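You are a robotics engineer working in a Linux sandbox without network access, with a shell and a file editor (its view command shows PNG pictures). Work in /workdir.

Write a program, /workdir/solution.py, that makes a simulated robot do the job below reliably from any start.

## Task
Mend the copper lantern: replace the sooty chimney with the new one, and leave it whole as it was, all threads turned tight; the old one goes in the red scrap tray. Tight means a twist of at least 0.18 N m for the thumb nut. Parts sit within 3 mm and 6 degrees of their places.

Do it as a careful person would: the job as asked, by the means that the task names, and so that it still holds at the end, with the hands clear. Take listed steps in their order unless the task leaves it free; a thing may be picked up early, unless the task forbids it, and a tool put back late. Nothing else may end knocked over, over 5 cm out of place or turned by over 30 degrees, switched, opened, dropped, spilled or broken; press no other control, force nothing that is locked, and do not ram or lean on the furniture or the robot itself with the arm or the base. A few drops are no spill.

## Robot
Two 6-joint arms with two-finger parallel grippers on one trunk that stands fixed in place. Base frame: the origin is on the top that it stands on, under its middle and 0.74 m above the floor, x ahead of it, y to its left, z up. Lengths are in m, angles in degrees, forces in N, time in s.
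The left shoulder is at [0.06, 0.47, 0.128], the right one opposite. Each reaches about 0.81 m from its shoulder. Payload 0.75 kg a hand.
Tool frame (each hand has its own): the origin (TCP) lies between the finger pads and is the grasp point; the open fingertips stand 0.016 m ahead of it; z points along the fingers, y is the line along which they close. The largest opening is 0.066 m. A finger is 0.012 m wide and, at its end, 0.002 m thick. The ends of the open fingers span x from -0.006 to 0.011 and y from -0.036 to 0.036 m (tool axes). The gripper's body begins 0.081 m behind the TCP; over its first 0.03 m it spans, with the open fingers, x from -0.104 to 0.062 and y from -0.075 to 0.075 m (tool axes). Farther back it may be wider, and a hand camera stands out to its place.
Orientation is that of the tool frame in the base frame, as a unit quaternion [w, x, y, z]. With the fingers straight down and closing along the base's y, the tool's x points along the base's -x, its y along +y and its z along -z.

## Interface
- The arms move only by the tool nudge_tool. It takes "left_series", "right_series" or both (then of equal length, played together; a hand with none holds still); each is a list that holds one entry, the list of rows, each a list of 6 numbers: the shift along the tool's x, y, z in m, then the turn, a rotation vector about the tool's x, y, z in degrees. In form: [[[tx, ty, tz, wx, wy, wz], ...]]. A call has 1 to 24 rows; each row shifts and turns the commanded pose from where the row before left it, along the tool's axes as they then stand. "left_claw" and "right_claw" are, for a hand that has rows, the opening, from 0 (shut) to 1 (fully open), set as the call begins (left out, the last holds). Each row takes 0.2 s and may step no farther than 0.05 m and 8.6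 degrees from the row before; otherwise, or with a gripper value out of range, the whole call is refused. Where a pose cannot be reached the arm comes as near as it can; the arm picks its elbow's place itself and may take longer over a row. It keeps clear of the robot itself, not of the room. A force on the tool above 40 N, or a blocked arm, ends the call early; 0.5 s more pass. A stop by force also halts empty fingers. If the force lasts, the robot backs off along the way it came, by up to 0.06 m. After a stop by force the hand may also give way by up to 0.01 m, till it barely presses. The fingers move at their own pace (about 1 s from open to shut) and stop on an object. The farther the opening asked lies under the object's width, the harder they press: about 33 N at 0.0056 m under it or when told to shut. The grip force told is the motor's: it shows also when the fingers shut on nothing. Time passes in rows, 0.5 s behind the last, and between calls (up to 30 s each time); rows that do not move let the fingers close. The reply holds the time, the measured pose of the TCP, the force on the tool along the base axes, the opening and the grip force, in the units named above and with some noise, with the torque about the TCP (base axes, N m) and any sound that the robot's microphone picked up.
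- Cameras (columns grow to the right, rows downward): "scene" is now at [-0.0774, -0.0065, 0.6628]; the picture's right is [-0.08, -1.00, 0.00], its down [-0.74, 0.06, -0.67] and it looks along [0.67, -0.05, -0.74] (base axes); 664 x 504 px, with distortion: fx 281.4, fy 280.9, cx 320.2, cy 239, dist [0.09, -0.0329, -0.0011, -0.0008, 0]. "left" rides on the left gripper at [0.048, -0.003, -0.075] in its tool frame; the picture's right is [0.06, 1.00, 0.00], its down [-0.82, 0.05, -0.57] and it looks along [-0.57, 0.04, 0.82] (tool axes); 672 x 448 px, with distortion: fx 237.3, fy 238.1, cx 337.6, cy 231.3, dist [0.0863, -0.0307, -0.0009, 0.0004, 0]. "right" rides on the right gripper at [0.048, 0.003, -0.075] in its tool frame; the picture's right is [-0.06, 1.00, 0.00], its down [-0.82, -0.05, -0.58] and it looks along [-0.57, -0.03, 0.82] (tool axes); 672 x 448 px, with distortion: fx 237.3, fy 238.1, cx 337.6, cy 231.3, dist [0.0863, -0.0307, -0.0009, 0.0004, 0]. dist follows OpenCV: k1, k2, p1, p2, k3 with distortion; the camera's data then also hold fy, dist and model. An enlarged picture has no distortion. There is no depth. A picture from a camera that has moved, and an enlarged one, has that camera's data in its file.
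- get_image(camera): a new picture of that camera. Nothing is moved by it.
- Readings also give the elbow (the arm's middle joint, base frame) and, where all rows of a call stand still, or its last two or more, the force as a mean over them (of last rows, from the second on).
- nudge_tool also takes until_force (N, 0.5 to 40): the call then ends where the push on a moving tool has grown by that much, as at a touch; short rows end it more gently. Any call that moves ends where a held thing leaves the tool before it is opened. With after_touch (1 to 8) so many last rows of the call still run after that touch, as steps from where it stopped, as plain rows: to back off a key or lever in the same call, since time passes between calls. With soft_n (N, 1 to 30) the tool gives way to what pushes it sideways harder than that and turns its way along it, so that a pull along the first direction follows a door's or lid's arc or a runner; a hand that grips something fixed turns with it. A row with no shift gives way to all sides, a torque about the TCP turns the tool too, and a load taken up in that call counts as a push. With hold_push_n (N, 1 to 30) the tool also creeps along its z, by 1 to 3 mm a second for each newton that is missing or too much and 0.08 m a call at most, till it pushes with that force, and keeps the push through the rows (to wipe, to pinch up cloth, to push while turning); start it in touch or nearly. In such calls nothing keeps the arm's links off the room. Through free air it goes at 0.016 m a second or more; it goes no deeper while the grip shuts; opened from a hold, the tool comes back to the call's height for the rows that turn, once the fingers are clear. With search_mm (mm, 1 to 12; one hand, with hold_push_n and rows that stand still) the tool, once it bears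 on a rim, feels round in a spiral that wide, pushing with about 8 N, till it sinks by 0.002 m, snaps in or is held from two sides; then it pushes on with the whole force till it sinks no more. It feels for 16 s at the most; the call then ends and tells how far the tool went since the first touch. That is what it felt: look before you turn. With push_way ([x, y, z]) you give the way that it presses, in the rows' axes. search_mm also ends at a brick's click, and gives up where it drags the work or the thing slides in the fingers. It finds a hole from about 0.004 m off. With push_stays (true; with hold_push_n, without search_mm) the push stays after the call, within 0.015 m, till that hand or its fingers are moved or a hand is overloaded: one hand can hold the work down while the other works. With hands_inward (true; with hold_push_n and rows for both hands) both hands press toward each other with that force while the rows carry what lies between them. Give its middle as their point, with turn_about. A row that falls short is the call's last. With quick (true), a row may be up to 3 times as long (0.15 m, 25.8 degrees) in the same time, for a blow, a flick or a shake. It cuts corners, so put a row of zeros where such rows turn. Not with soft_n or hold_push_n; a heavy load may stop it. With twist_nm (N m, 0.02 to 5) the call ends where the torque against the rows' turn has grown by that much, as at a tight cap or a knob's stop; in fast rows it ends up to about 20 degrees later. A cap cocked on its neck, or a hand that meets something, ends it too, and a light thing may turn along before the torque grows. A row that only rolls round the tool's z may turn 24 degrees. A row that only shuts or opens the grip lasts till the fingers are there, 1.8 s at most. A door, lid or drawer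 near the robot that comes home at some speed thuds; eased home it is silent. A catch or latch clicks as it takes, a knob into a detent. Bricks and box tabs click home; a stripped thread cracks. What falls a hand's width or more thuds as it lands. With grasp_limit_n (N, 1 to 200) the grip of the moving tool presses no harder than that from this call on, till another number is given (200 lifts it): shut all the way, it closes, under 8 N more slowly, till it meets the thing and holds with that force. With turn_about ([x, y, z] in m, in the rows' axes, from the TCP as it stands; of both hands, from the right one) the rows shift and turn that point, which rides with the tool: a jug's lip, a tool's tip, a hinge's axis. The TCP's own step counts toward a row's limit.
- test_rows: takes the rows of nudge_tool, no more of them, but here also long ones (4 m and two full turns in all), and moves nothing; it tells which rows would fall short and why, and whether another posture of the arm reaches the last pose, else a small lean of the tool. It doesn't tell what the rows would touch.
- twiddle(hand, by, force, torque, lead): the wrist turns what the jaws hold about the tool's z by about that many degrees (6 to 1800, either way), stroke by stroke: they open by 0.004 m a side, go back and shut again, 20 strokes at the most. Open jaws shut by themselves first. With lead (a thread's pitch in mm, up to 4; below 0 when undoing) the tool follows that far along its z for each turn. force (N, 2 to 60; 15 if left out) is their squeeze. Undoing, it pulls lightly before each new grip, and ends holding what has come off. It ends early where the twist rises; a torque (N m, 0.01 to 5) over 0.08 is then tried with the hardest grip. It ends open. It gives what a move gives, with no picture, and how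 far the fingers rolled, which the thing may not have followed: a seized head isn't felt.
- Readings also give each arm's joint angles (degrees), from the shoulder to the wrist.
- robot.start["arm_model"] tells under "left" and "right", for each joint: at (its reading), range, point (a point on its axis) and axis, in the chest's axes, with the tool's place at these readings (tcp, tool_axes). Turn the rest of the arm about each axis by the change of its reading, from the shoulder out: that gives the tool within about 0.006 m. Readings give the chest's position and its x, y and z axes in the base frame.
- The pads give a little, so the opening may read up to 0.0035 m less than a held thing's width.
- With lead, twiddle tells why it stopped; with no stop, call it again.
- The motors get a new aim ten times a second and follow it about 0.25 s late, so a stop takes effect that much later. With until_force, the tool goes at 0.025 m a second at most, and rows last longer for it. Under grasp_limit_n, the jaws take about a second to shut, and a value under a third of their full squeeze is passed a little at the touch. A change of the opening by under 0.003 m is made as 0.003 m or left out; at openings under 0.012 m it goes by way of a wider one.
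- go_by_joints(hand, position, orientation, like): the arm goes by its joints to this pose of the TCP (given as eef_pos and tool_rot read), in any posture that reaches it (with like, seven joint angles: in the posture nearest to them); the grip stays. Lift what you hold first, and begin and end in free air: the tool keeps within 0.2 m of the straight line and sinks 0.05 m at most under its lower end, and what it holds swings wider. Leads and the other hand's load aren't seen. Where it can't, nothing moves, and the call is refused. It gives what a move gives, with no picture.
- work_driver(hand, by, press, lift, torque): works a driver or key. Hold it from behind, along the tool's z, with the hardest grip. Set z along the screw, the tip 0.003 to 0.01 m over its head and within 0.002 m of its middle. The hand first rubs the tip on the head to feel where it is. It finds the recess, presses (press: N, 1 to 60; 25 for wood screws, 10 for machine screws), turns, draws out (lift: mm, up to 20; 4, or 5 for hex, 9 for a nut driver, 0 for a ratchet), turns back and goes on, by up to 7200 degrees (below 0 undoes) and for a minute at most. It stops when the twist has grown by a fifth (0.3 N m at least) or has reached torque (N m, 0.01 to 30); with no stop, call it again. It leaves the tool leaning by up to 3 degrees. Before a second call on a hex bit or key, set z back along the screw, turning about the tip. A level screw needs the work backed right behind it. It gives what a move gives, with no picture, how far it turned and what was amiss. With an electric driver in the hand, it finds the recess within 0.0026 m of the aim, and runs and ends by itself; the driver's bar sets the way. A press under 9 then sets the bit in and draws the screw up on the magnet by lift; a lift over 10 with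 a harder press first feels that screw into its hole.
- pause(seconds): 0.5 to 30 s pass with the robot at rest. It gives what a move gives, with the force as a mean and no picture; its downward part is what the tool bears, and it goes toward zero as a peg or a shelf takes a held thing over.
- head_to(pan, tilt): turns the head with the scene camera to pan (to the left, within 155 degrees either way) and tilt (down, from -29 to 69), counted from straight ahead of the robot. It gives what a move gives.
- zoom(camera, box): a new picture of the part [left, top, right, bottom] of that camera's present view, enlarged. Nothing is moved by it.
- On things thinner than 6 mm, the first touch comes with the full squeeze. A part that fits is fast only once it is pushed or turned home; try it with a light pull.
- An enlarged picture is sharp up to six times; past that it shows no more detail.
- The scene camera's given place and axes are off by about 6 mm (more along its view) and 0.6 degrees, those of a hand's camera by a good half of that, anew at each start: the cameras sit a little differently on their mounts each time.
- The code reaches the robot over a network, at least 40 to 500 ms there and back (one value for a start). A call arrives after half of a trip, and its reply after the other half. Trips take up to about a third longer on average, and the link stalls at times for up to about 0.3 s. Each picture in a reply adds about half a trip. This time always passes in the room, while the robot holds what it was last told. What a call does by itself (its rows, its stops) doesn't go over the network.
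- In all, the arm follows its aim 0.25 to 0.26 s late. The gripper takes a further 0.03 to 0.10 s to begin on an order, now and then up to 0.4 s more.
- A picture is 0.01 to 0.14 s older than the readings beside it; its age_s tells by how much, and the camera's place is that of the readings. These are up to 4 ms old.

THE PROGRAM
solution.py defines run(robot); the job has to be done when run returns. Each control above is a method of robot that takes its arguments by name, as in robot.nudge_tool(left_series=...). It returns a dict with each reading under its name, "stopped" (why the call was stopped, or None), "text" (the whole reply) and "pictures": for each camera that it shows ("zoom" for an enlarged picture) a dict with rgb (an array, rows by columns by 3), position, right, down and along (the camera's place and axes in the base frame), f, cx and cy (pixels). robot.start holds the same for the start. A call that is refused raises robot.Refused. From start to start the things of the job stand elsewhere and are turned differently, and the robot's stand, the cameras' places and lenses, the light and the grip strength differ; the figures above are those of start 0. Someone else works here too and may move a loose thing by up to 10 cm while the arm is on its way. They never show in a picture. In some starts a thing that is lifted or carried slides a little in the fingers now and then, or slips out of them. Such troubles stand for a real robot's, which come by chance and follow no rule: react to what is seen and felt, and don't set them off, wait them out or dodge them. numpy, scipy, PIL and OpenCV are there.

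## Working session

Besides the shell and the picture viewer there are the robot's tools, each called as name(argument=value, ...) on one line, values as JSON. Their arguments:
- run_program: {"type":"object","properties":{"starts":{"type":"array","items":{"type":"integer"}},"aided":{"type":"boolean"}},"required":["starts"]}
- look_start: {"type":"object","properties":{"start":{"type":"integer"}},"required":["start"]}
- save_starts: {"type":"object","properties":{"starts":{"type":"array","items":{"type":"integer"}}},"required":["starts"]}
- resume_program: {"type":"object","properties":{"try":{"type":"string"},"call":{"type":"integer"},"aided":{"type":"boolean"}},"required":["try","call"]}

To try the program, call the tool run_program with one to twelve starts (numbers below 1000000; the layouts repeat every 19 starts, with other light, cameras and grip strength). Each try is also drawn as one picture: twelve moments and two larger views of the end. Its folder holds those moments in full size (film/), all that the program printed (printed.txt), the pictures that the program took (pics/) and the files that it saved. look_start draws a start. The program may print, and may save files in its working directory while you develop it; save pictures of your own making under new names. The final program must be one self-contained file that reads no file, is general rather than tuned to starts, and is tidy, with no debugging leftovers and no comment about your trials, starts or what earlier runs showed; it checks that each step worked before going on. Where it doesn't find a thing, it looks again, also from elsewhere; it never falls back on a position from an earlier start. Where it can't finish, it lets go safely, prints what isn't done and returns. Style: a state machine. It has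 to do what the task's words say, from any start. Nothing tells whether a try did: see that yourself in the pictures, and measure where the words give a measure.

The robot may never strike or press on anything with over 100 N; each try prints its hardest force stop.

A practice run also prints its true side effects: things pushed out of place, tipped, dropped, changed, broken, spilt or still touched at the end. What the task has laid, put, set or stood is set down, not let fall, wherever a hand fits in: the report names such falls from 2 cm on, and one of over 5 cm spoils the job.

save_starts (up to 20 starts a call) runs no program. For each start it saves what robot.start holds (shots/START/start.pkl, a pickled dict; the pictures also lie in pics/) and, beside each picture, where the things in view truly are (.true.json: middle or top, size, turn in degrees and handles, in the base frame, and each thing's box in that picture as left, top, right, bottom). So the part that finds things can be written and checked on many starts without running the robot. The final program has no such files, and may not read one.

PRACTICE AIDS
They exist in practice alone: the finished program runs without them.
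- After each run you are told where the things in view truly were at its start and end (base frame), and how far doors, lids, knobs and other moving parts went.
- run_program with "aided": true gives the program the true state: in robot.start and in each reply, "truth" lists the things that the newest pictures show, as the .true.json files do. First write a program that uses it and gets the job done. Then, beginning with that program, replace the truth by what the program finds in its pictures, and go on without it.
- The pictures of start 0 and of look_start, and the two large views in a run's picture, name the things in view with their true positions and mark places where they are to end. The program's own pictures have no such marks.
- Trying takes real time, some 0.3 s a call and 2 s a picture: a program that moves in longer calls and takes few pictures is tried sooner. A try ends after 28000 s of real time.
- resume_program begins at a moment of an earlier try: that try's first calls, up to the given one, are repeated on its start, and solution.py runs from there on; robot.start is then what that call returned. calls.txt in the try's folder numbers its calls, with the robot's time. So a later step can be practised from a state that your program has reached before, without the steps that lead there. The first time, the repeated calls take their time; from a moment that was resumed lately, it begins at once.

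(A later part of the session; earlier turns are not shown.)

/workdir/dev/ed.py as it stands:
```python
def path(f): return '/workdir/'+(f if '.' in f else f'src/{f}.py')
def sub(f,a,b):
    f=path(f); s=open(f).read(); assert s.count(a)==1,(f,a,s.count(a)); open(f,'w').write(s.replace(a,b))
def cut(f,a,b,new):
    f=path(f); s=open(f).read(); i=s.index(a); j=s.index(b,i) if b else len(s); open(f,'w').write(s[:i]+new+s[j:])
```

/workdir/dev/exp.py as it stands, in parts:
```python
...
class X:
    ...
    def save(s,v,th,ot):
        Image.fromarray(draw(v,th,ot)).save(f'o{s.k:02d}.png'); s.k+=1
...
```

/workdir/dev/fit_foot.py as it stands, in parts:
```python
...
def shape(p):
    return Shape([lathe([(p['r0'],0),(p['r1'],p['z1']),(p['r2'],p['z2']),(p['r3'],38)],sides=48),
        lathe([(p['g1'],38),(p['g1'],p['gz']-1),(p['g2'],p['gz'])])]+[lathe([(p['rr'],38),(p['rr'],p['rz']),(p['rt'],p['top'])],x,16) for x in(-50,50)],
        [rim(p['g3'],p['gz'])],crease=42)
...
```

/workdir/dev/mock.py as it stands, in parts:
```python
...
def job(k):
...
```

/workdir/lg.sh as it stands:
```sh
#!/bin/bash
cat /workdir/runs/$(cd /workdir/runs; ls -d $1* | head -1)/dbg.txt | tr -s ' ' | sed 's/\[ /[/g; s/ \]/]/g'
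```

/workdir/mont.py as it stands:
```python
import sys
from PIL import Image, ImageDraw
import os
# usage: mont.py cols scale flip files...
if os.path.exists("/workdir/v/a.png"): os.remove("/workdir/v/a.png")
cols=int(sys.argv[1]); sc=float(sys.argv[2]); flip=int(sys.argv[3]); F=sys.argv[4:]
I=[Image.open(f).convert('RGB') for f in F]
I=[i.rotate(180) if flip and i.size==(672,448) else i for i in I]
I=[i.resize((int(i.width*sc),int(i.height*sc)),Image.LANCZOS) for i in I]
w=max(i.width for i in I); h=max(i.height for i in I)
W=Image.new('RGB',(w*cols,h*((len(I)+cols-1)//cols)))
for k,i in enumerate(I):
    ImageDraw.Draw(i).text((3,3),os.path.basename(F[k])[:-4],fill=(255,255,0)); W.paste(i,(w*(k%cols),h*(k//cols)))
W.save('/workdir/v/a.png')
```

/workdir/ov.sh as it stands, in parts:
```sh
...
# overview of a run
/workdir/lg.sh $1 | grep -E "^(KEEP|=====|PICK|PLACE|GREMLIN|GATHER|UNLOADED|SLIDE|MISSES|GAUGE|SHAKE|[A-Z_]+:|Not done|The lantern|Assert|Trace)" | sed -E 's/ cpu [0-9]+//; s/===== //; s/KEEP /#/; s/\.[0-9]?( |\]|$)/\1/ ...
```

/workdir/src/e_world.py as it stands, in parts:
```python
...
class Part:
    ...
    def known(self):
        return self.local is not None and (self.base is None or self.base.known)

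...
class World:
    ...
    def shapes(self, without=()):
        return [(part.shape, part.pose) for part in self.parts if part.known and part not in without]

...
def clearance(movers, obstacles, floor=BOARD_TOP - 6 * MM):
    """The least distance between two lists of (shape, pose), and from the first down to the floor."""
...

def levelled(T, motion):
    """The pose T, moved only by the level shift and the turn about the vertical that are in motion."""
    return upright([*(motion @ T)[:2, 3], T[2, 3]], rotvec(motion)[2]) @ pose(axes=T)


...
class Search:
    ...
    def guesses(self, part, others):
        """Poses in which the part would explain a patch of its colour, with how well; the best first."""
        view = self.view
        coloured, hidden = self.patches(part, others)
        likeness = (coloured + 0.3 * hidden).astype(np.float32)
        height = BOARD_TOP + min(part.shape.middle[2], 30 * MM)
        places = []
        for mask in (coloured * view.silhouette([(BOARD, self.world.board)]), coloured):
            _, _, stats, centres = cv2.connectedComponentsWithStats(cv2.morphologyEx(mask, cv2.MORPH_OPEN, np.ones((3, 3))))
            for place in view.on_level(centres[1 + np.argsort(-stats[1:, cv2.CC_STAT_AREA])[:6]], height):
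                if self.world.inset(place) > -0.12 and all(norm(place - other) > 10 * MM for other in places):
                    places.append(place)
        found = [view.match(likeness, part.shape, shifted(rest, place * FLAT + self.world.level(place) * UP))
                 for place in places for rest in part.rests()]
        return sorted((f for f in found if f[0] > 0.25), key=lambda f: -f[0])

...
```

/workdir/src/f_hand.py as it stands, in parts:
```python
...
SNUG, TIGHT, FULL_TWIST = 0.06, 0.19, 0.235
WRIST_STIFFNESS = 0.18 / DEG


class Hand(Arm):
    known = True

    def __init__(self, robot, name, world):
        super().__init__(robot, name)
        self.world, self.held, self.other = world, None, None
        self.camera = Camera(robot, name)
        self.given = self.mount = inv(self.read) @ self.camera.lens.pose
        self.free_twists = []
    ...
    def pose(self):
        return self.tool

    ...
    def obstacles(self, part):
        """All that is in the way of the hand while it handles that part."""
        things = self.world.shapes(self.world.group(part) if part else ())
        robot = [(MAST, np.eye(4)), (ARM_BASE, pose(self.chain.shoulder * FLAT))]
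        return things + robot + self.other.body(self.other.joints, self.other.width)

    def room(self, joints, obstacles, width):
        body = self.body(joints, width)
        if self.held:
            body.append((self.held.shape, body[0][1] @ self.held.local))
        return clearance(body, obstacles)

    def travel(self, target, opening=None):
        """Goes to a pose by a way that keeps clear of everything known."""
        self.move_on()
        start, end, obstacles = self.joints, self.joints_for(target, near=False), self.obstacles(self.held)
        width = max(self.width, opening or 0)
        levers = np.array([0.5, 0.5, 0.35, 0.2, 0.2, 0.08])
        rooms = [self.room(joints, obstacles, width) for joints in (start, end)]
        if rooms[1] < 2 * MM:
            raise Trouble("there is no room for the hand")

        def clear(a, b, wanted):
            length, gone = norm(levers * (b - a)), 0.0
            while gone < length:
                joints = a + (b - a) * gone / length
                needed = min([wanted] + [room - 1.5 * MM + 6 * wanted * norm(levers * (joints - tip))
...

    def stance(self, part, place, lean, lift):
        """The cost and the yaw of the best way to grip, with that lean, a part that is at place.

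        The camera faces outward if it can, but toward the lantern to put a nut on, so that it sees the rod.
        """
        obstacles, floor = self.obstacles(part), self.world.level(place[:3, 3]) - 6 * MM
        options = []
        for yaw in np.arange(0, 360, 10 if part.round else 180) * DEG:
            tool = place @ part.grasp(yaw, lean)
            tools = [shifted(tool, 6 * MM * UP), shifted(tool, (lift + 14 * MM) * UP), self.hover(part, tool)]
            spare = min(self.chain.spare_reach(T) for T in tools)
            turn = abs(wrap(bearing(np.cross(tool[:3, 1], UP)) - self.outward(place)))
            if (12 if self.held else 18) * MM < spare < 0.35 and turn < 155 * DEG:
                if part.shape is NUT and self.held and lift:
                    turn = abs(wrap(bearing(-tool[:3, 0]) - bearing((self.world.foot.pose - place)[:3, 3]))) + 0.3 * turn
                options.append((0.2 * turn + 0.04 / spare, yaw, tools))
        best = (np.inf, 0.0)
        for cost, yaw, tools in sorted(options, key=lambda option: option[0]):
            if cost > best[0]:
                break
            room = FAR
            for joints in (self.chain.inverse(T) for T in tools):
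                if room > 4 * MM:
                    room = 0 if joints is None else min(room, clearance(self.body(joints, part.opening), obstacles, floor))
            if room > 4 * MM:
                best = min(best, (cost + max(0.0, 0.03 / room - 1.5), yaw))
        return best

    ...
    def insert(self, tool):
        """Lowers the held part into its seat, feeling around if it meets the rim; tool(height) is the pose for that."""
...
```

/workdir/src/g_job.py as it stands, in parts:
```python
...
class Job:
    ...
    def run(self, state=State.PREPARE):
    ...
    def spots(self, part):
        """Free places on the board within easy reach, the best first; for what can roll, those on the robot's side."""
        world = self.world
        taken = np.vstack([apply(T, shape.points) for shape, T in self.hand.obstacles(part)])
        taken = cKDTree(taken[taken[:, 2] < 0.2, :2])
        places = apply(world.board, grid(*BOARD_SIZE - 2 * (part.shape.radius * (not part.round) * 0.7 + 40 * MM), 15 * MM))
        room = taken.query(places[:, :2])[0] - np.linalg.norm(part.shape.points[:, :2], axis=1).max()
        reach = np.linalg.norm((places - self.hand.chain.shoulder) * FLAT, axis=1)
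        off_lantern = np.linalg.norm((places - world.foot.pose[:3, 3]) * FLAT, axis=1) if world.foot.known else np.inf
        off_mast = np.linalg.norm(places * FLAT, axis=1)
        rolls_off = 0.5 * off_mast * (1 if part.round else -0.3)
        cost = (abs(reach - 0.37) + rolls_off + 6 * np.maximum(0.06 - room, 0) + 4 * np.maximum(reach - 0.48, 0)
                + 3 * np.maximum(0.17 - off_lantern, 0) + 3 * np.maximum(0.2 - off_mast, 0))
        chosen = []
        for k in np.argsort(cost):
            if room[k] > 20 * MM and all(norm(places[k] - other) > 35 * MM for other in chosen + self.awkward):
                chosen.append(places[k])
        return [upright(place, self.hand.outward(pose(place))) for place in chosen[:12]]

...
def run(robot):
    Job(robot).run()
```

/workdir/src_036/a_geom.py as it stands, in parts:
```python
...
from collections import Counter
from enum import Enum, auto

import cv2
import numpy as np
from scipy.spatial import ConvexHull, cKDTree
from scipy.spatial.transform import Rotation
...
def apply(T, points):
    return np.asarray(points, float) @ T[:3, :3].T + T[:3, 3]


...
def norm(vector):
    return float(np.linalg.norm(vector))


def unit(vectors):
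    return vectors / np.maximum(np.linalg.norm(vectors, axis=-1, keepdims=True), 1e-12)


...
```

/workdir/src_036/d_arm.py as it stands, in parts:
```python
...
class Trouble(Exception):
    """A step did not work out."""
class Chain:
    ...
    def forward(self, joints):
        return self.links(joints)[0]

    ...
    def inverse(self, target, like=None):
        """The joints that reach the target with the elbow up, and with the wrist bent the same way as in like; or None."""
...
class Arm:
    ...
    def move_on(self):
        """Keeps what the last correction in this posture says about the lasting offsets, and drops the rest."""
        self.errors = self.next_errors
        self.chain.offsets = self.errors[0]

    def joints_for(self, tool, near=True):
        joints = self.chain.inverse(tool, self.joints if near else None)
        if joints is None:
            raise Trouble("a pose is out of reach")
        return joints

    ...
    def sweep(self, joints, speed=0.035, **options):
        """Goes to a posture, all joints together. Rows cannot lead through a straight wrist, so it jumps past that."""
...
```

```bash
cd /workdir && cat > gr.sh <<'E'
#!/bin/bash
# drops of a gremlin run
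for d in /workdir/runs/$1*; do n=$(basename $d); echo "== $n"; /workdir/lg.sh $n | awk '
/^GREMLIN/ {name=($2=="thumb")?"nut":$2; printf "\n%s", $0; k=0; next}
/^FIND/ {if (name!="" && index($0,name) && k<'${2:-5}') {k++; s=$0; sub(/FIND /,"",s); printf " | %s", s}; next}
/^(GATHER|UNLOADED)/ {k=0; printf " | %s", $0; next}
/^[A-Z_]+: / {if ($0 !~ /gremlin/ && $0!=last) printf " | %s", substr($0,1,70); last=$0}
/^Assert|Error/ {printf " | %s", $0}' | sed -E 's/thumb nut|chimney//g; s/ True//g; s/\.( |\])/\1/g; s/  +/ /g; s/GREMLIN/G/'; echo; done
E
chmod +x gr.sh; ./gr.sh 037 3 | cut -c1-760 | grep -v '^$'
```

```text
== 037_start10
G [280 -82 331] tilt 13 off foot 15 | head o24 False true [219 -106 184] t0 [-1890 -942 -727] t90 | hand o27 False true [219 -106 184] t0 [-1890 -942 -727] t90 | hand o27 False true [219 -106 184] t0 [-1890 -942 -727] t90 | SURVEY: the is nowhere to be seen | GATHER lean 31 w 0.0378 | STAND_UP: the is not where it was | head o38 False true [219 -106 184] t0 [-1890 -942 -727] t90 | hand o41 False true [219 -106 184] t0 [-1890 -942 -727] t90 | hand o41 False true [219 -106 184] t0 [-1890 -942 -727] t90 | GATHER lean 11 w 0.0378 | head o46 False true [219 -106 184] t0 [-1890 -942 -727] t90 | hand o49 False true [219 -106 184] t0 [-1890 -942 -727] t90 | hand o49 False true [219 -106 184] t0 [-1890 -942 -727] t90 | GATHER lean 33 w 0.0378 | head o54 False
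== 037_start11
G [293 -253 313] tilt 59 off foot 185 | head o25 [311 -268 18] t0 true [219 -106 184] t0 [311 -269 18] t0 | hand o29 [310 -265 18] t0 true [219 -106 184] t0 [311 -269 18] t0
G sooty [350 -214 320] tilt 53 off foot 173 | head o68 sooty [314 -233 26] t90 true [315 -234 25] t90 | hand o77 sooty [311 -230 26] t90 true [315 -234 25] t90 | hand o78 sooty [313 -230 26] t90 true [315 -234 25] t90 | GATHER sooty lean 30 w 0.0313 | UNLOADED sooty [104 -244 15] tilt 9 | head o84 sooty [104 -246 46] t0 true [104 -246 46] t180 | hand o93 sooty [101 -245 46] t0 true [104 -246 46] t180
G new [499 73 169] tilt 51 off foot 283 | head o98 new [461 7 30] t90 true [463 6 29] t90 | hand o108 new [460 8 30] t90 true [463 6 29] t90 | hand o109 new [459 8 30] t90 true [463 6 29] t90 | GATHER new lean 11 w 0.0307 | UNLOADED new [280 -216 15] tilt 31 | STAND_UP: a pose is out of reach | head o114 new [308 -179 26] t90 true [309 -180 25] t90 | hand o124 new [307 -178 26] t90 true [309 -180 25] t90 | hand o125 new [307 -179 26] t90 true [309 -180 25] t90 | GATHER new lean 9 w 0.0313 | UNLOADED new [279 -218 15] tilt 36 | head o130 new [306 -185 26] t90 true [308 -186 25] t90 | hand o140 new [306 -185 26] t90 true [308 -186 25] t90 | hand o141 new [305 -184 26] t90 true [308 -186 25] t90 | GATHER new lean 10 w 0.0313 | UNLOADED new [278 -219 17]
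G sooty [364 -115 215] tilt 4 off foot 119 | head o201 sooty [336 -160 26] t90 true [338 -161 25] t90 | hand o209 sooty [337 -159 26] t90 true [338 -161 25] t90 | hand o210 sooty [338 -160 26] t90 true [338 -161 25] t90 | GATHER sooty lean 0 w 0.0299 | STAND_UP: the hand cannot get at the fallen sooty | head o213 sooty [337 -159 26] t90 true [338 -161 25] t90 | hand o222 sooty [338 -160 26] t90 true [338 -161 25] t90 | GATHER sooty lean 0 w 0.0299 | head o225 sooty [337 -159 26] t90 true [338 -161 25] t90 | hand o234 sooty [338 -159 26] t90 true [338 -161 25] t90 | GATHER sooty lean 29 w 0.0313 | UNLOADED sooty [104 -245 14] tilt 9 | head o239 sooty [104 -245 46] t0 true [104 -246 46] t180 | hand o247 sooty [105 -246 46] t0 true [104 -246 46] t180
G sooty [308 -108 190] tilt 4 off foot 66 | head o252 sooty [339 -130 26] t90 true [341 -132 25] t90 | hand o259 sooty False true [341 -132 25] t90 | hand o259 sooty False true [341 -132 25] t90 | GATHER sooty lean 4 w 0.0313 | UNLOADED sooty [295 -200 13] tilt 19 | head o264 sooty [332 -197 26] t90 true [333 -199 25] t90 | hand o273 sooty False true [333 -199 25] t90 | hand o275 sooty False true [333 -199 25] t90 | GATHER sooty lean 5 w 0.0313 | UNLOADED sooty [295 -199 13] tilt 18 | head o280 sooty [337 -209 26] t90 true [338 -210 25] t90 | hand o288 sooty [339 -209 26] t90 true [338 -210 25] t90 | hand o290 sooty False true [338 -210 25] t90 | GATHER sooty lean 36 w 0.0313 | UNLOADED sooty [102 -249 12] tilt 3 | head o295 sooty [101 -250 46] t0 tr
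G cowl [57 -191 164] tilt 0 off foot 231 | head o319 cowl [57 -191 30] t0 true [57 -191 30] t0 | hand o326 cowl [59 -192 30] t0 true [57 -191 30] t0
G yoke [164 -57 243] tilt 57 off foot 91 | head o338 yoke [109 85 18] t0 true [111 85 17] t0 | SURVEY: there is no room for the hand | head o347 yoke [109 84 18] t0 true [111 85 17] t0
G [316 -197 57] tilt 11 off foot 142 | head o365 [101 -166 18] t0 true [102 -166 18] t0 [323 -162 18] t180 | head o366 [318 -160 18] t0 true [102 -166 18] t0 [323 -162 18] t180 | hand o370 [102 -167 18] t0 true [102 -166 18] t0 [323 -162 18] t180
G [197 -152 239] tilt 0 off foot 101 | head o376 [219 -172 18] t0 true [222 -175 18] t180 [323 -162 18] t180 | head o377 [320 -160 20] t38 true [222 -175 18] t180 [323 -162 18] t180 | hand o381 [221 -175 18] t180 true [222 -175 18] t180 [323 -162 18] t180 | GATHER lean 35 w 0.0249 | UNLOADED [113 -168 27] tilt 103 | head o388 [320 -160 20] t38 true [115 -173 23] t90 [323 -162 18] t180 | head o389 [115 -172 23] t90 true [115 -173 23] t90 [323 -162 18] t180 | hand o393 [321 -163 18] t0 true [115 -173 23] t90 [323 -162 18] t180 | GATHER lean 25 w 0.0244 | AssertionError: time limit
== 037_start12
G [264 -67 257] tilt 5 off foot 13 | head o32 [201 -1 18] t180 true [216 -118 184] t0 [191 -3 17] t180 | hand o36 [202 -2 18] t180 true [216 -118 184] t0 [191 -3 17] t180 | hand o37 [201 -4 18] t0 true [216 -118 184] t0 [191 -3 17] t180
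G [124 -163 29] tilt 0 off foot 163 | head o56 [123 -160 18] t0 true [112 -164 17] t0 [191 -3 18] t180 | head o57 [202 -1 18] t180 true [112 -164 17] t0 [191 -3 18] t180 | hand o61 [123 -163 18] t0 true [112 -164 17] t0 [191 -3 18] t180 | GATHER lean 35 w 0.0249 | UNLOADED [317 -240 23] tilt 90 | head o68 [123 -160 18] t0 true [112 -164 18] t0 [308 -235 23] t90 | head o69 [316 -231 23] t90 true [112 -164 18] t0 [308 -235 23] t90 | hand o73 [319 -232 23] t90 true [112 -164 18] t0 [308 -235 23] t90 | GATHER lean 35 w 0.0244 | UNLOADED [322 -236 10] tilt 1 | head o80 [318 -234 18] t0 true [112 -164 18] t0 [310 -237 17] t0 | head o81 [123 -161 18] t0 true [112 -164 18] t0 [310 -237 17] t0 | hand o85 [123 -163 18] t0 true [112 -164 18] t0 [310 -237 17] t0
G cowl [296 -115 180] tilt 1 off foot 50 | head o96 cowl False true [5 -726 -716] t110 | hand o102 cowl False true [5 -726 -716] t110 | hand o102 cowl False true [5 -726 -716] t110 | SURVEY: the cowl is nowhere to be seen | GATHER cowl lean 0 w 0.0299 | STAND_UP: the hand cannot get at the fallen cowl | head o128 cowl False true [5 -726 -716] t110 | hand o133 cowl False true [5 -726 -716] t110 | hand o133 cowl False true [5 -726 -716] t110 | SURVEY: the cowl is nowhere to be seen
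== 037_start13
G [215 -141 226] tilt 1 off foot 84 | head o42 [215 -144 18] t0 true [204 -138 18] t0 [114 -164 18] t0 | head o43 [124 -170 18] t0 true [204 -138 18] t0 [114 -164 18] t0 | hand o47 [216 -144 18] t0 true [204 -138 18] t0 [114 -164 18] t0
G cowl [93 -194 118] tilt 1 off foot 207 | head o59 cowl [91 -186 30] t170 true [83 -188 34] t12 | hand o66 cowl False true [83 -188 34] t12 | hand o67 cowl False true [83 -188 34] t12 | GATHER cowl lean 35 w 0.066 | STAND_UP: the cowl is not where it was | head o72 cowl [93 -189 30] t170 true [83 -188 34] t12 | hand o79 cowl False true [83 -188 34] t12 | hand o80 cowl False true [83 -188 34] t12 | GATHER cowl lean 35 w 0.066 | head o85 cowl [93 -186 30] t170 true [83 -188 34] t12 | hand o92 cowl False true [83 -188 34] t12 | hand o93 cowl False true [83 -188 34] t12 | GATHER cowl lean 35 w 0.066 | head o98 cowl [93 -188 30] t170 true [83 -188 34] t12 | hand o105 cowl False true [83 -188 34] t12 | hand o106 cowl False true [83 -188 34] t12 | GATHER c
== 037_start15
G [329 -15 269] tilt 44 off foot 93 | head o24 False true [219 -106 184] t0 [1286 -1982 -727] t90 | hand o27 False true [219 -106 184] t0 [1286 -1982 -727] t90 | hand o27 False true [219 -106 184] t0 [1286 -1982 -727] t90 | SURVEY: the is nowhere to be seen
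== 037_start17
G [196 -137 277] tilt 1 off foot 82 | head o25 [195 -138 18] t0 true [219 -106 184] t0 [199 -135 18] t0 | hand o29 [194 -138 18] t0 true [219 -106 184] t0 [199 -135 18] t0
G [177 -130 144] tilt 15 off foot 95 | head o48 [118 -141 18] t0 true [122 -138 18] t0 [199 -135 18] t0 | head o49 [195 -137 18] t0 true [122 -138 18] t0 [199 -135 18] t0 | hand o53 [116 -140 18] t0 true [122 -138 18] t0 [199 -135 18] t0
G new [96 -216 89] tilt 12 off foot 210 | head o82 new [84 -164 26] t90 true [88 -162 25] t90 | hand o92 new [85 -164 26] t90 true [88 -162 25] t90 | hand o93 new [85 -165 26] t90 true [88 -162 25] t90 | GATHER new lean 21 w 0.0314 | UNLOADED new [98 -182 16] tilt 19 | head o98 new [98 -181 46] t0 true [101 -180 46] t0 | hand o108 new [98 -183 46] t0 true [101 -180 46] t0
G sooty [371 -23 368] tilt 51 off foot 131 | head o119 sooty [363 -67 26] t90 true [367 -66 25] t90 | hand o126 sooty False true [367 -66 25] t90 | hand o126 sooty False true [367 -66 25] t90 | GATHER sooty lean 5 w 0.0314 | UNLOADED sooty [97 -211 82] tilt 155 | head o131 sooty [87 -198 26] t90 true [90 -196 25] t90 | hand o139 sooty False true [90 -196 25] t90 | hand o140 sooty False true [90 -196 25] t90 | GATHER sooty lean 35 w 0.0314 | UNLOADED sooty [65 -264 12] tilt 7 | head o145 sooty [67 -264 46] t0 true [70 -262 46] t180 | hand o153 sooty [66 -264 46] t0 true [70 -262 46] t180
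G [60 -150 95] tilt 1 off foot 206 | head o183 [59 -148 18] t0 true [63 -146 18] t0 [199 -135 18] t0 | head o184 [195 -136 18] t0 true [63 -146 18] t0 [199 -135 18] t0 | hand o188 [59 -148 18] t0 true [63 -146 18] t0 [199 -135 18] t0 | def stop(): raise AssertionError('enough') | AssertionError: enough
== 037_start18
G [308 7 341] tilt 55 off foot 97 | head o23 False true [219 -106 184] t0 [352 -74 18] t180 | hand o27 [349 -80 18] t0 true [219 -106 184] t0 [352 -74 18] t180 | hand o28 [349 -78 18] t0 true [219 -106 184] t0 [352 -74 18] t180
G [107 -206 82] tilt 0 off foot 200 | head o47 [105 -202 18] t0 true [108 -206 18] t0 [352 -74 18] t180 | head o47 False true [108 -206 18] t0 [352 -74 18] t180 | hand o51 [350 -79 18] t0 true [108 -206 18] t0 [352 -74 18] t180 | SET_ASIDE: stopped in row 9 (right hand): the held thing left the tool | SCRAP: the sooty does not come off
G new [327 40 128] tilt 9 off foot 134 | head o100 new [355 83 26] t90 true [359 86 25] t90 | hand o110 new [360 85 26] t90 true [359 86 25] t90 | hand o111 new [360 86 26] t90 true [359 86 25] t90 | GATHER new lean 25 w 0.03 | UNLOADED new [107 -300 83] tilt 157 | head o116 new [116 -319 26] t90 true [119 -324 25] t90 | hand o126 new [116 -322 26] t90 true [119 -324 25] t90 | hand o127 new [117 -323 26] t90 true [119 -324 25] t90 | GATHER new lean 34 w 0.0311 | UNLOADED new [304 -243 10] tilt 3 | head o132 new [297 -243 46] t0 true [303 -245 46] t0 | hand o142 new [303 -244 46] t0 true [303 -245 46] t0
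G cowl [86 -171 218] tilt 0 off foot 195 | head o166 cowl [84 -164 30] t170 true [89 -170 34] t10 | hand o173 cowl False true [89 -170 34] t10 | hand o174 cowl False true [89 -170 34] t10 | GATHER cowl lean 35 w 0.0659 | STAND_UP: the cowl is not where it was | head o179 cowl [84 -162 30] t170 true [89 -170 34] t10 | hand o186 cowl False true [89 -170 34] t10 | hand o187 cowl False true [89 -170 34] t10 | GATHER cowl lean 30 w 0.0659 | head o192 cowl [82 -162 30] t170 true [89 -170 34] t10 | hand o199 cowl False true [89 -170 34] t10 | hand o200 cowl False true [89 -170 34] t10 | GATHER cowl lean 35 w 0.0659 | head o205 cowl [82 -163 30] t170 true [89 -170 34] t10 | hand o212 cowl False true [89 -170 34] t10 | hand o213 cowl False true [89 -170 34] t
== 037_start20
G [129 -299 118] tilt 28 off foot 263 | head o42 [115 -172 18] t0 true [111 -337 18] t180 [107 -166 18] t0 | head o43 [118 -344 18] t0 true [111 -337 18] t180 [107 -166 18] t0 | hand o47 [123 -171 18] t0 true [111 -337 18] t180 [107 -166 18] t0
G globe [352 -167 91] tilt 0 off foot 130 | head o64 globe [357 -169 55] t0 true [347 -165 55] t0 | hand o72 globe [357 -174 55] t0 true [347 -165 55] t0
G sooty [305 -119 161] tilt 0 off foot 62 | head o80 sooty [344 -119 46] t0 true [335 -116 46] t0 | hand o89 sooty [346 -123 46] t0 true [335 -116 46] t0
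G new [345 25 112] tilt 13 off foot 130 | head o95 new [326 -2 26] t90 true [311 4 42] t58 | hand o105 new [315 0 26] t90 true [311 4 42] t58 | hand o106 new [318 0 26] t90 true [311 4 42] t58 | GATHER new lean 0 w 0.03 | STAND_UP: the hand cannot get at the fallen new | head o109 new [326 -2 26] t90 true [311 4 42] t58 | hand o118 new [317 1 26] t90 true [311 4 42] t58 | GATHER new lean 0 w 0.03 | head o122 new [326 -2 26] t90 true [311 4 42] t58 | hand o131 new [314 -1 26] t90 true [311 4 42] t58 | GATHER new lean 11 w 0.0429 | STAND_UP: the new is not where it was | head o136 new [326 -2 26] t90 true [311 4 42] t58 | hand o146 new False true [311 4 42] t58 | hand o147 new [317 1 26] t90 true [311 4 42] t58 | GATHER new lean 0 w 0.0429 | STAND_UP: 
G new [142 -161 67] tilt 15 off foot 148 | head o225 new [156 -109 26] t90 true [150 -105 25] t90 | hand o235 new [159 -109 26] t90 true [150 -105 25] t90 | hand o236 new [158 -109 26] t90 true [150 -105 25] t90 | GATHER new lean 36 w 0.0307 | UNLOADED new [124 -88 10] tilt 3 | head o241 new [126 -89 46] t0 true [119 -86 46] t180 | hand o251 new [128 -90 46] t0 true [119 -86 46] t180
G new [464 -99 184] tilt 50 off foot 203 | head o257 new [480 -101 26] t90 true [472 -98 25] t90 | hand o267 new [478 -102 26] t90 true [472 -98 25] t90 | hand o268 new [478 -103 26] t90 true [472 -98 25] t90 | GATHER new lean 7 w 0.0314 | UNLOADED new [168 -229 14] tilt 15 | head o273 new [165 -234 46] t0 true [159 -228 46] t180 | hand o283 new [167 -232 46] t0 true [159 -228 46] t180
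G sooty [555 -1 349] tilt 67 off foot 302 | head o294 sooty False true [-4541 -4426 -60724] t64 | hand o301 sooty False true [-4541 -4426 -60724] t64 | hand o301 sooty False true [-4541 -4426 -60724] t64
G globe [393 89 257] tilt 65 off foot 209 | head o307 globe False true [207 128 29] t90 | hand o315 globe False true [207 128 29] t90 | hand o315 globe False true [207 128 29] t90 | SURVEY: the globe is nowhere to be seen
== 037_start3
G [151 -169 224] tilt 7 off foot 147 | head o25 [254 -231 18] t0 true [219 -106 184] t0 [246 -231 18] t0 | hand o29 [251 -227 18] t0 true [219 -106 184] t0 [246 -231 18] t0
G [76 -157 165] tilt 0 off foot 208 | head o48 [73 -157 18] t0 true [67 -159 18] t0 [246 -231 18] t0 | head o49 [254 -230 18] t0 true [67 -159 18] t0 [246 -231 18] t0 | hand o53 [73 -157 18] t0 true [67 -159 18] t0 [246 -231 18] t0
G sooty [94 -233 224] tilt 7 off foot 234 | head o75 sooty [29 -327 16] t90 true [24 -327 15] t90 | hand o83 sooty False true [24 -327 15] t90 | hand o83 sooty False true [24 -327 15] t90 | GATHER sooty lean 3 w 0.0429 | STAND_UP: the arm fell short of a pose | head o88 sooty [29 -326 16] t90 true [24 -327 15] t90 | hand o95 sooty False true [24 -327 15] t90 | GATHER sooty lean 2 w 0.0429 | head o100 sooty [29 -326 16] t90 true [24 -327 15] t90 | hand o107 sooty False true [24 -327 15] t90 | GATHER sooty lean 2 w 0.0429 | head o112 sooty [29 -326 16] t90 true [24 -327 15] t90 | hand o119 sooty False true [24 -327 15] t90 | GATHER sooty lean 2 w 0.0429 | head o124 sooty [30 -326 16] t90 true [24 -327 15] t90 | hand o131 sooty False true [24 -327 15] t
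== 037_start6
G [339 -126 331] tilt 27 off foot 108 | head o24 False true [219 -106 184] t0 [1236 -629 -732] t0 | hand o27 False true [219 -106 184] t0 [1236 -629 -732] t0 | hand o27 False true [219 -106 184] t0 [1236 -629 -732] t0 | GATHER lean 0 w 0.0301 | STAND_UP: the hand cannot get at the fallen | head o31 False true [219 -106 184] t0 [1236 -629 -732] t0 | hand o33 False true [219 -106 184] t0 [1236 -629 -732] t0 | hand o33 False true [219 -106 184] t0 [1236 -629 -732] t0 | GATHER lean 1 w 0.0301 | head o37 False true [219 -106 184] t0 [1236 -629 -732] t0 | hand o39 False true [219 -106 184] t0 [1236 -629 -732] t0 | hand o39 False true [219 -106 184] t0 [1236 -629 -732] t0 | GATHER lean 1 w 0.0301 | head o43 False true [219 -106 184] t0 [1236 -629 -732] t0 |
== 037_start7
G [397 -117 325] tilt 41 off foot 148 | head o25 [437 -121 18] t0 true [219 -106 184] t0 [430 -110 18] t0 | hand o29 [428 -120 18] t0 true [219 -106 184] t0 [430 -110 18] t0
G [298 -11 309] tilt 67 off foot 78 | head o49 [348 8 18] t0 true [342 15 18] t0 [430 -110 18] t0 | head o50 [437 -120 18] t0 true [342 15 18] t0 [430 -110 18] t0 | hand o54 [345 5 18] t0 true [342 15 18] t0 [430 -110 18] t0
G yoke [321 -177 293] tilt 29 off foot 117 | head o62 yoke [339 -197 28] t0 true [334 -186 27] t0 | hand o68 yoke [332 -195 28] t0 true [334 -186 27] t0
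G globe [368 -84 260] tilt 61 off foot 113 | head o81 globe False true [-5199 -3770 -60720] t64 | hand o88 globe False true [-5199 -3770 -60720] t64 | hand o88 globe False true [-5199 -3770 -60720] t64 | SURVEY: the globe is nowhere to be seen
== 037_start8
G [143 -60 124] tilt 0 off foot 137 | head o33 [142 -62 18] t0 true [240 -128 184] t0 [125 -51 17] t0 | hand o37 [142 -61 18] t0 true [240 -128 184] t0 [125 -51 17] t0
G yoke [244 -272 120] tilt 0 off foot 180 | head o63 yoke [252 -271 17] t105 true [229 -257 27] t0 | hand o69 yoke [241 -267 28] t0 true [229 -257 27] t0
G globe [160 -149 127] tilt 10 off foot 130 | head o83 globe [201 -130 38] t90 true [173 -112 58] t56 | SURVEY: the new is nowhere to be seen | head o96 globe [196 -126 38] t90 true [173 -112 58] t56 | head o108 globe [206 -126 38] t90 true [173 -112 58] t56
```

```bash
cd /workdir && R=runs/037_start; ./lg.sh 037_start10 | grep "FIND.*nut True" | head -2 | cut -c1-80; ./lg.sh 037_start6 | grep "FIND.*nut True" | head -1 | cut -c1-80;  ./lg.sh 037_start12 | grep "FIND.*cowl True" | head -1 | cut -c1-80; python mont.py 3 0.62 0 ${R}12/o037.jpg ${R}18/o028.jpg ${R}11/o366.jpg ${R}13/o059.jpg ${R}13/o064.jpg ${R}8/o083.jpg ${R}20/o105.jpg ${R}17/o124.jpg ${R}11/o381.jpg
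```

```text
FIND hand o34 thumb nut True [299 85 23] t90 true [219 -106 184] t0 [-1890 -942 
FIND hand o42 thumb nut True [303 93 23] t90 true [219 -106 184] t0 [-1890 -942 
FIND hand o28 thumb nut True [431 180 20] t38 true [219 -106 184] t0 [1236 -629 
FIND hand o123 cowl True [480 408 24] t110 true [5 -726 -716] t110
```

View /workdir/v/a.png

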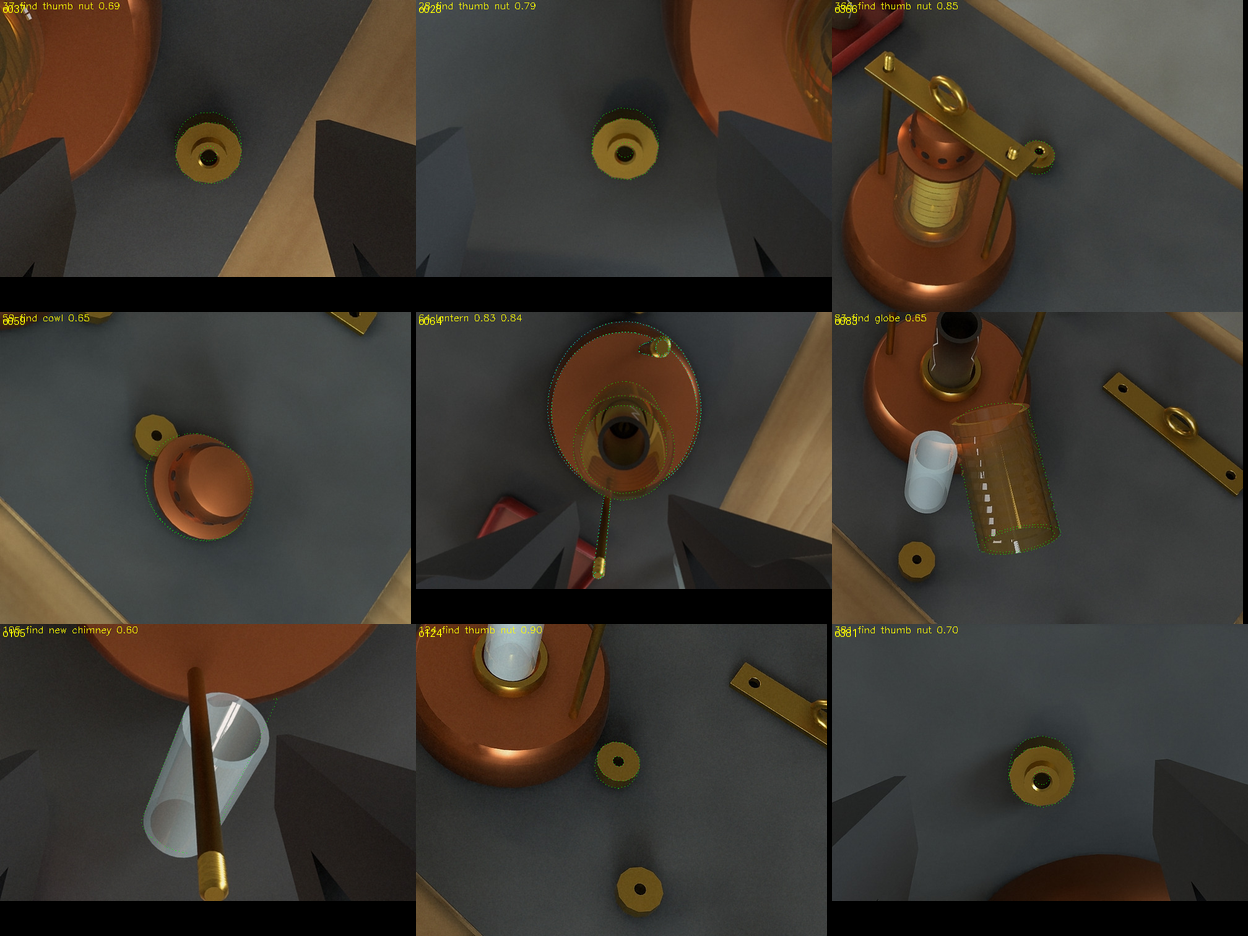

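```bash
cd /workdir && cp -r src src_037 && python - <<'E'
import sys; sys.path.insert(0,'dev')
from ed import *
sub('a_geom','from scipy.spatial import','from scipy.sparse.csgraph import dijkstra\nfrom scipy.spatial import')
sub('a_geom','from enum import Enum, auto\n','from enum import Enum, auto\nfrom functools import lru_cache\n')
sub('e_world','''def levelled(T, motion):''','''def ground_plan(things):
    """A search tree of the places over which these things, a list of (shape, pose), stand."""
    points = np.vstack([apply(T, shape.points) for shape, T in things])
    return cKDTree(points[points[:, 2] < 0.22, :2])


def levelled(T, motion):''')
sub('g_job','''        taken = np.vstack([apply(T, shape.points) for shape, T in self.hand.obstacles(part)])
        taken = cKDTree(taken[taken[:, 2] < 0.2, :2])
''','''        taken = ground_plan(self.hand.obstacles(part))
''')
cut('f_hand','''    def room(self''','''    def stance(self''','''    def travel(self, target, opening=None):
        """Goes to a pose by a way that keeps clear of everything known."""
        self.move_on()
        for joints in Route(self, target, max(self.width, opening or 0)).postures():
            self.sweep(joints, opening=opening)

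''')
sub('f_hand','''class Hand(Arm):''','''class Route:
    """The way of a hand, opened to that width, to a target. What it holds is carried low and not over other things."""

    def __init__(self, hand, target, width):
        self.hand, self.width, self.obstacles = hand, width, hand.obstacles(hand.held)
        self.ends = [hand.joints, hand.joints_for(target, near=False)]
        self.end_rooms = [self.room(joints) for joints in self.ends]
        if self.end_rooms[1] < 2 * MM:
            raise Trouble("there is no room for the hand")

    def room(self, joints):
        body, held = self.hand.body(joints, self.width), self.hand.held
        return clearance(body + ([(held.shape, body[0][1] @ held.local)] if held else []), self.obstacles)

    def spare(self, joints, wanted):
        """The room in a posture beyond what is wanted; less will do near an end that has less."""
        least = (room - 1.5 * MM + 6 * wanted * norm(LEVERS * (joints - end)) for room, end in zip(self.end_rooms, self.ends))
        return self.room(joints) - min(wanted, *least)

    def clear(self, a, b, wanted):
        length, middle = norm(LEVERS * (b - a)), (a + b) / 2
        spare = self.spare(middle, wanted)
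        safe = max(spare, 3 * MM)
        if spare < 0 or 2 * safe > length:
            return spare >= 0
        return self.clear(a, middle - (b - a) * safe / length, wanted) and self.clear(middle + (b - a) * safe / length, b, wanted)

    def stops(self, joints):
        """Postures above and around this one."""
        chain = self.hand.chain
        tool = chain.forward(joints)
        side = np.cross(unit((tool[:3, 3] - chain.shoulder) * FLAT), UP)
        around = [0 * side] + [rot(UP * k * np.pi / 4) @ side * away for away in (0.05, 0.10, 0.16) for k in range(8)]
        for place in (tool[:3, 3] + shift + up * UP for up in (0.008, 0.05, 0.11, 0.18, 0.25) for shift in around):
            tries = (chain.inverse(pose(place, rot(side * lean * DEG) @ tool[:3, :3])) for lean in (0, 12, 25))
            yield from [joints for joints in tries if joints is not None][:1]

    def costs(self, stops):
        """The cost of going straight from each of these postures to each other one."""
        hand = self.hand
        costs = 0.12 + np.linalg.norm(LEVERS * (stops - stops[:, None]), axis=2)
        if hand.held:
            places = np.array([(hand.chain.forward(joints) @ hand.held.local)[:3, 3] for joints in stops])
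            on_way = np.linspace(places[:, None], places[None], 17)[1::2]
            radius = np.linalg.norm(hand.held.shape.points[:, :2], axis=1).mean() + 25 * MM
            beside = ground_plan(self.obstacles).query(on_way[..., :2], eps=0.2, distance_upper_bound=radius)[0]
            hazard = on_way[..., 2] / (30 * MM) + 10 * np.clip((radius - beside) / (20 * MM), 0, 1)
            costs += hazard.mean(0) * np.linalg.norm(places - places[:, None], axis=2)
        return costs

    def search(self, wanted):
        """The cheapest way found that keeps that much room, or None. A leg is only tested once a way needs it."""
        if not self.hand.held and self.clear(*self.ends, wanted):
            return self.ends[1:]
        stops = np.array(self.ends + [joints for end in self.ends for joints in self.stops(end) if self.spare(joints, wanted) > 0])
        costs, clear = self.costs(stops), lru_cache(None)(lambda a, b: self.clear(stops[a], stops[b], wanted))
        for _ in range(400):
            onward = dijkstra(costs, indices=1, return_predecessors=True)[1]
            way = [0, onward[0]]
            while way[-1] > 1:
                way.append(onward[way[-1]])
            if way[-1] < 0:
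                break
            a, b = next((leg for leg in zip(way, way[1:]) if not clear(*leg)), (0, 0))
            if a == b:
                return list(stops[way[1:]])
            costs[a, b] = costs[b, a] = np.inf
            costs[[a, b]] += 0.03 * (min(a, b) > 1)
        return None

    def postures(self):
        for wanted in (22 * MM, 13 * MM, 7 * MM):
            way = self.search(wanted)
            if way:
                return way
        raise Trouble("there is no clear way")


class Hand(Arm):''')
sub('f_hand','''WRIST_STIFFNESS = 0.18 / DEG
''','''WRIST_STIFFNESS = 0.18 / DEG
LEVERS = np.array([0.5, 0.5, 0.35, 0.2, 0.2, 0.08])
''')
sub('g_job','''        rolls_off = 0.5 * off_mast * (1 if part.round else -0.3)
        cost = (abs(reach - 0.37) + rolls_off + 6 * np.maximum(0.06 - room, 0) + 4 * np.maximum(reach - 0.48, 0)
                + 3 * np.maximum(0.17 - off_lantern, 0) + 3 * np.maximum(0.2 - off_mast, 0))''',
'''        way = np.linalg.norm((places - part.pose[:3, 3]) * FLAT, axis=1)
        cost = (abs(reach - 0.37) + 0.5 * way + 6 * np.maximum(0.06 - room, 0) + 4 * np.maximum(reach - 0.48, 0)
                + 3 * np.maximum(0.17 - off_lantern, 0) + 3 * np.maximum(0.2 - off_mast, 0))''')
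sub('g_job','''the best first; for what can roll, those on the robot's side."""''','''the best first."""''')
E
cat > dev/mk_risk.py <<'E'
import sys,os; sys.path[:0]=['/workdir/dev']
if os.environ.get('SRC'):
    sys.path.insert(0,'/workdir/'+os.environ['SRC']); import g_job
from mock import *
import io,mock
T=[]
def send(A,aims,opening=None,**o):
    if A.held:
        P=np.array([(A.chain.forward(j+USUAL_SAG)@A.held.local)[:3,3] for j in [A.aim]+list(aims)])
        pts=np.vstack([apply(U,s.points) for s,U in A.world.shapes([A.held])]); r=np.linalg.norm(A.held.shape.points[:,:2],axis=1).mean()
        Q=(P[1:]+P[:-1])/2; over=cKDTree(pts[:,:2]).query(Q[:,:2])[0]<r+.008
        if traceback.extract_stack()[-3].name=='sweep': T.append((A.held.name,P,over,A.world.shapes([A.held])))
    mock.send(A,aims,opening,**o)
Arm.send=send; ims=[]
for k in [int(x) for x in sys.argv[1:]]:
    T.clear(); J=job(k); so=sys.stdout; sys.stdout=b=io.StringIO(); t=time.process_time(); e=''
    try: J.run()
    except Exception: e=traceback.format_exc()[-700:]
    sys.stdout=so; L=b.getvalue().split('\n'); tot=ov=hi=0; top=0
    im=np.full((420,420,3),255,np.uint8); px=lambda P:np.c_[260-P[...,1]*600+0*P[...,0],390-P[...,0]*600].round().astype(np.int32)-[110,0]
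    cv2.polylines(im,[cv2.convexHull(px(apply(J.world.board,BOARD.points)))],True,(150,150,150))
    for n,P,over,things in T:
        d=np.linalg.norm(np.diff(P,axis=0),axis=1); tot+=d.sum(); ov+=d[over].sum(); hi+=(d*(P[1:,2]-.01)).sum(); top=max(top,P[:,2].max())
        for s,U in things: cv2.polylines(im,[cv2.convexHull(px(apply(U,s.points)))],True,(0,0,0))
        for a,c,z in zip(px(P),px(P[1:]),P[1:,2]): cv2.line(im,tuple(map(int,a)),tuple(map(int,c)),(min(255,int(z*1200)),max(0,200-int(z*1200)),255*int(z>.24)),1)
    ims.append(im); tr=[float(l.split()[1]) for l in L if l.startswith('    travel')]
    print(k,'calls',J.robot.n,'moves',sum(l.startswith('PICK') for l in L),'legs',len(T),f'way {tot:.2f} over {ov:.2f} height {hi:.3f} top {top:.2f}','leans',[l.split()[-1] for l in L if l.startswith('PICK') and not l.endswith(' 0')],'cpu',round(time.process_time()-t),'travel max',max(tr),e,*[l for l in L if l.startswith(('Trouble','Not')) or ': ' in l])
Image.fromarray(np.hstack(ims)).save(f"/workdir/v/risk{os.environ.get('SRC','')}{sys.argv[1]}.png")
E
SRC=src_036 python dev/mk_risk.py 7 10 12 > /tmp/a.txt 2>&1 & python dev/mk_risk.py 7 10 12 > /tmp/b.txt 2>&1; wait; cat /tmp/a.txt /tmp/b.txt | cut -c1-400; rm -f *.st
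```

```text
Traceback (most recent call last):
  File "/workdir/dev/mk_risk.py", line 4, in <module>
    from mock import *
  File "/workdir/dev/mock.py", line 3, in <module>
    import h
  File "/workdir/dev/h.py", line 70, in <module>
    wrapm(Hand,'gather',lambda A,r,p:print('GATHER',p.name,'lean',round(np.arccos(-A.tool[2,2])/DEG),'w',A.width))
    ~~~~~^^^^^^^^^^^^^^^^^^^^^^^^^^^^^^^^^^^^^^^^^^^^^^^^^^^^^^^^^^^^^^^^^^^^^^^^^^^^^^^^^^^^^^^^^^^^^^^^^^^^^^^^^
  File "/workdir/dev/h.py", line 12, in wrapm
    f=getattr(cls,name)
AttributeError: type object 'Hand' has no attribute 'gather'
7 calls 570 moves 13 legs 42 way 4.86 over 1.30 height 0.501 top 0.21 leans ['5', '20'] cpu 63 travel max 8.8 
10 calls 591 moves 14 legs 45 way 5.25 over 1.40 height 0.540 top 0.21 leans ['40', '25'] cpu 62 travel max 4.6 
12 calls 626 moves 14 legs 42 way 5.05 over 1.47 height 0.549 top 0.21 leans ['35', '55'] cpu 72 travel max 6.2 
```

```bash
cd /workdir && ls && wc -l src/*.py && ls runs | tail -20
```

```text
build.py
dev
full.py
gr.sh
gremlin.py
ins.sh
last.sh
lg.sh
mont.py
ov.sh
pics
runs
shots
solution.py
src
src_022
src_029
src_031
src_032
src_035
src_036
src_037
start0
t.py
tab.py
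tr.sh
tw.sh
v
yk.sh
yoke_test.py
   92 src/a_geom.py
  128 src/b_shapes.py
  194 src/c_vision.py
  229 src/d_arm.py
  233 src/e_world.py
  647 src/f_hand.py
  449 src/g_job.py
 1972 total
035_start93
036_start100
036_start102
036_start103
036_start104
036_start105
036_start106
036_start107
037_start10
037_start11
037_start12
037_start13
037_start15
037_start17
037_start18
037_start20
037_start3
037_start6
037_start7
037_start8
```

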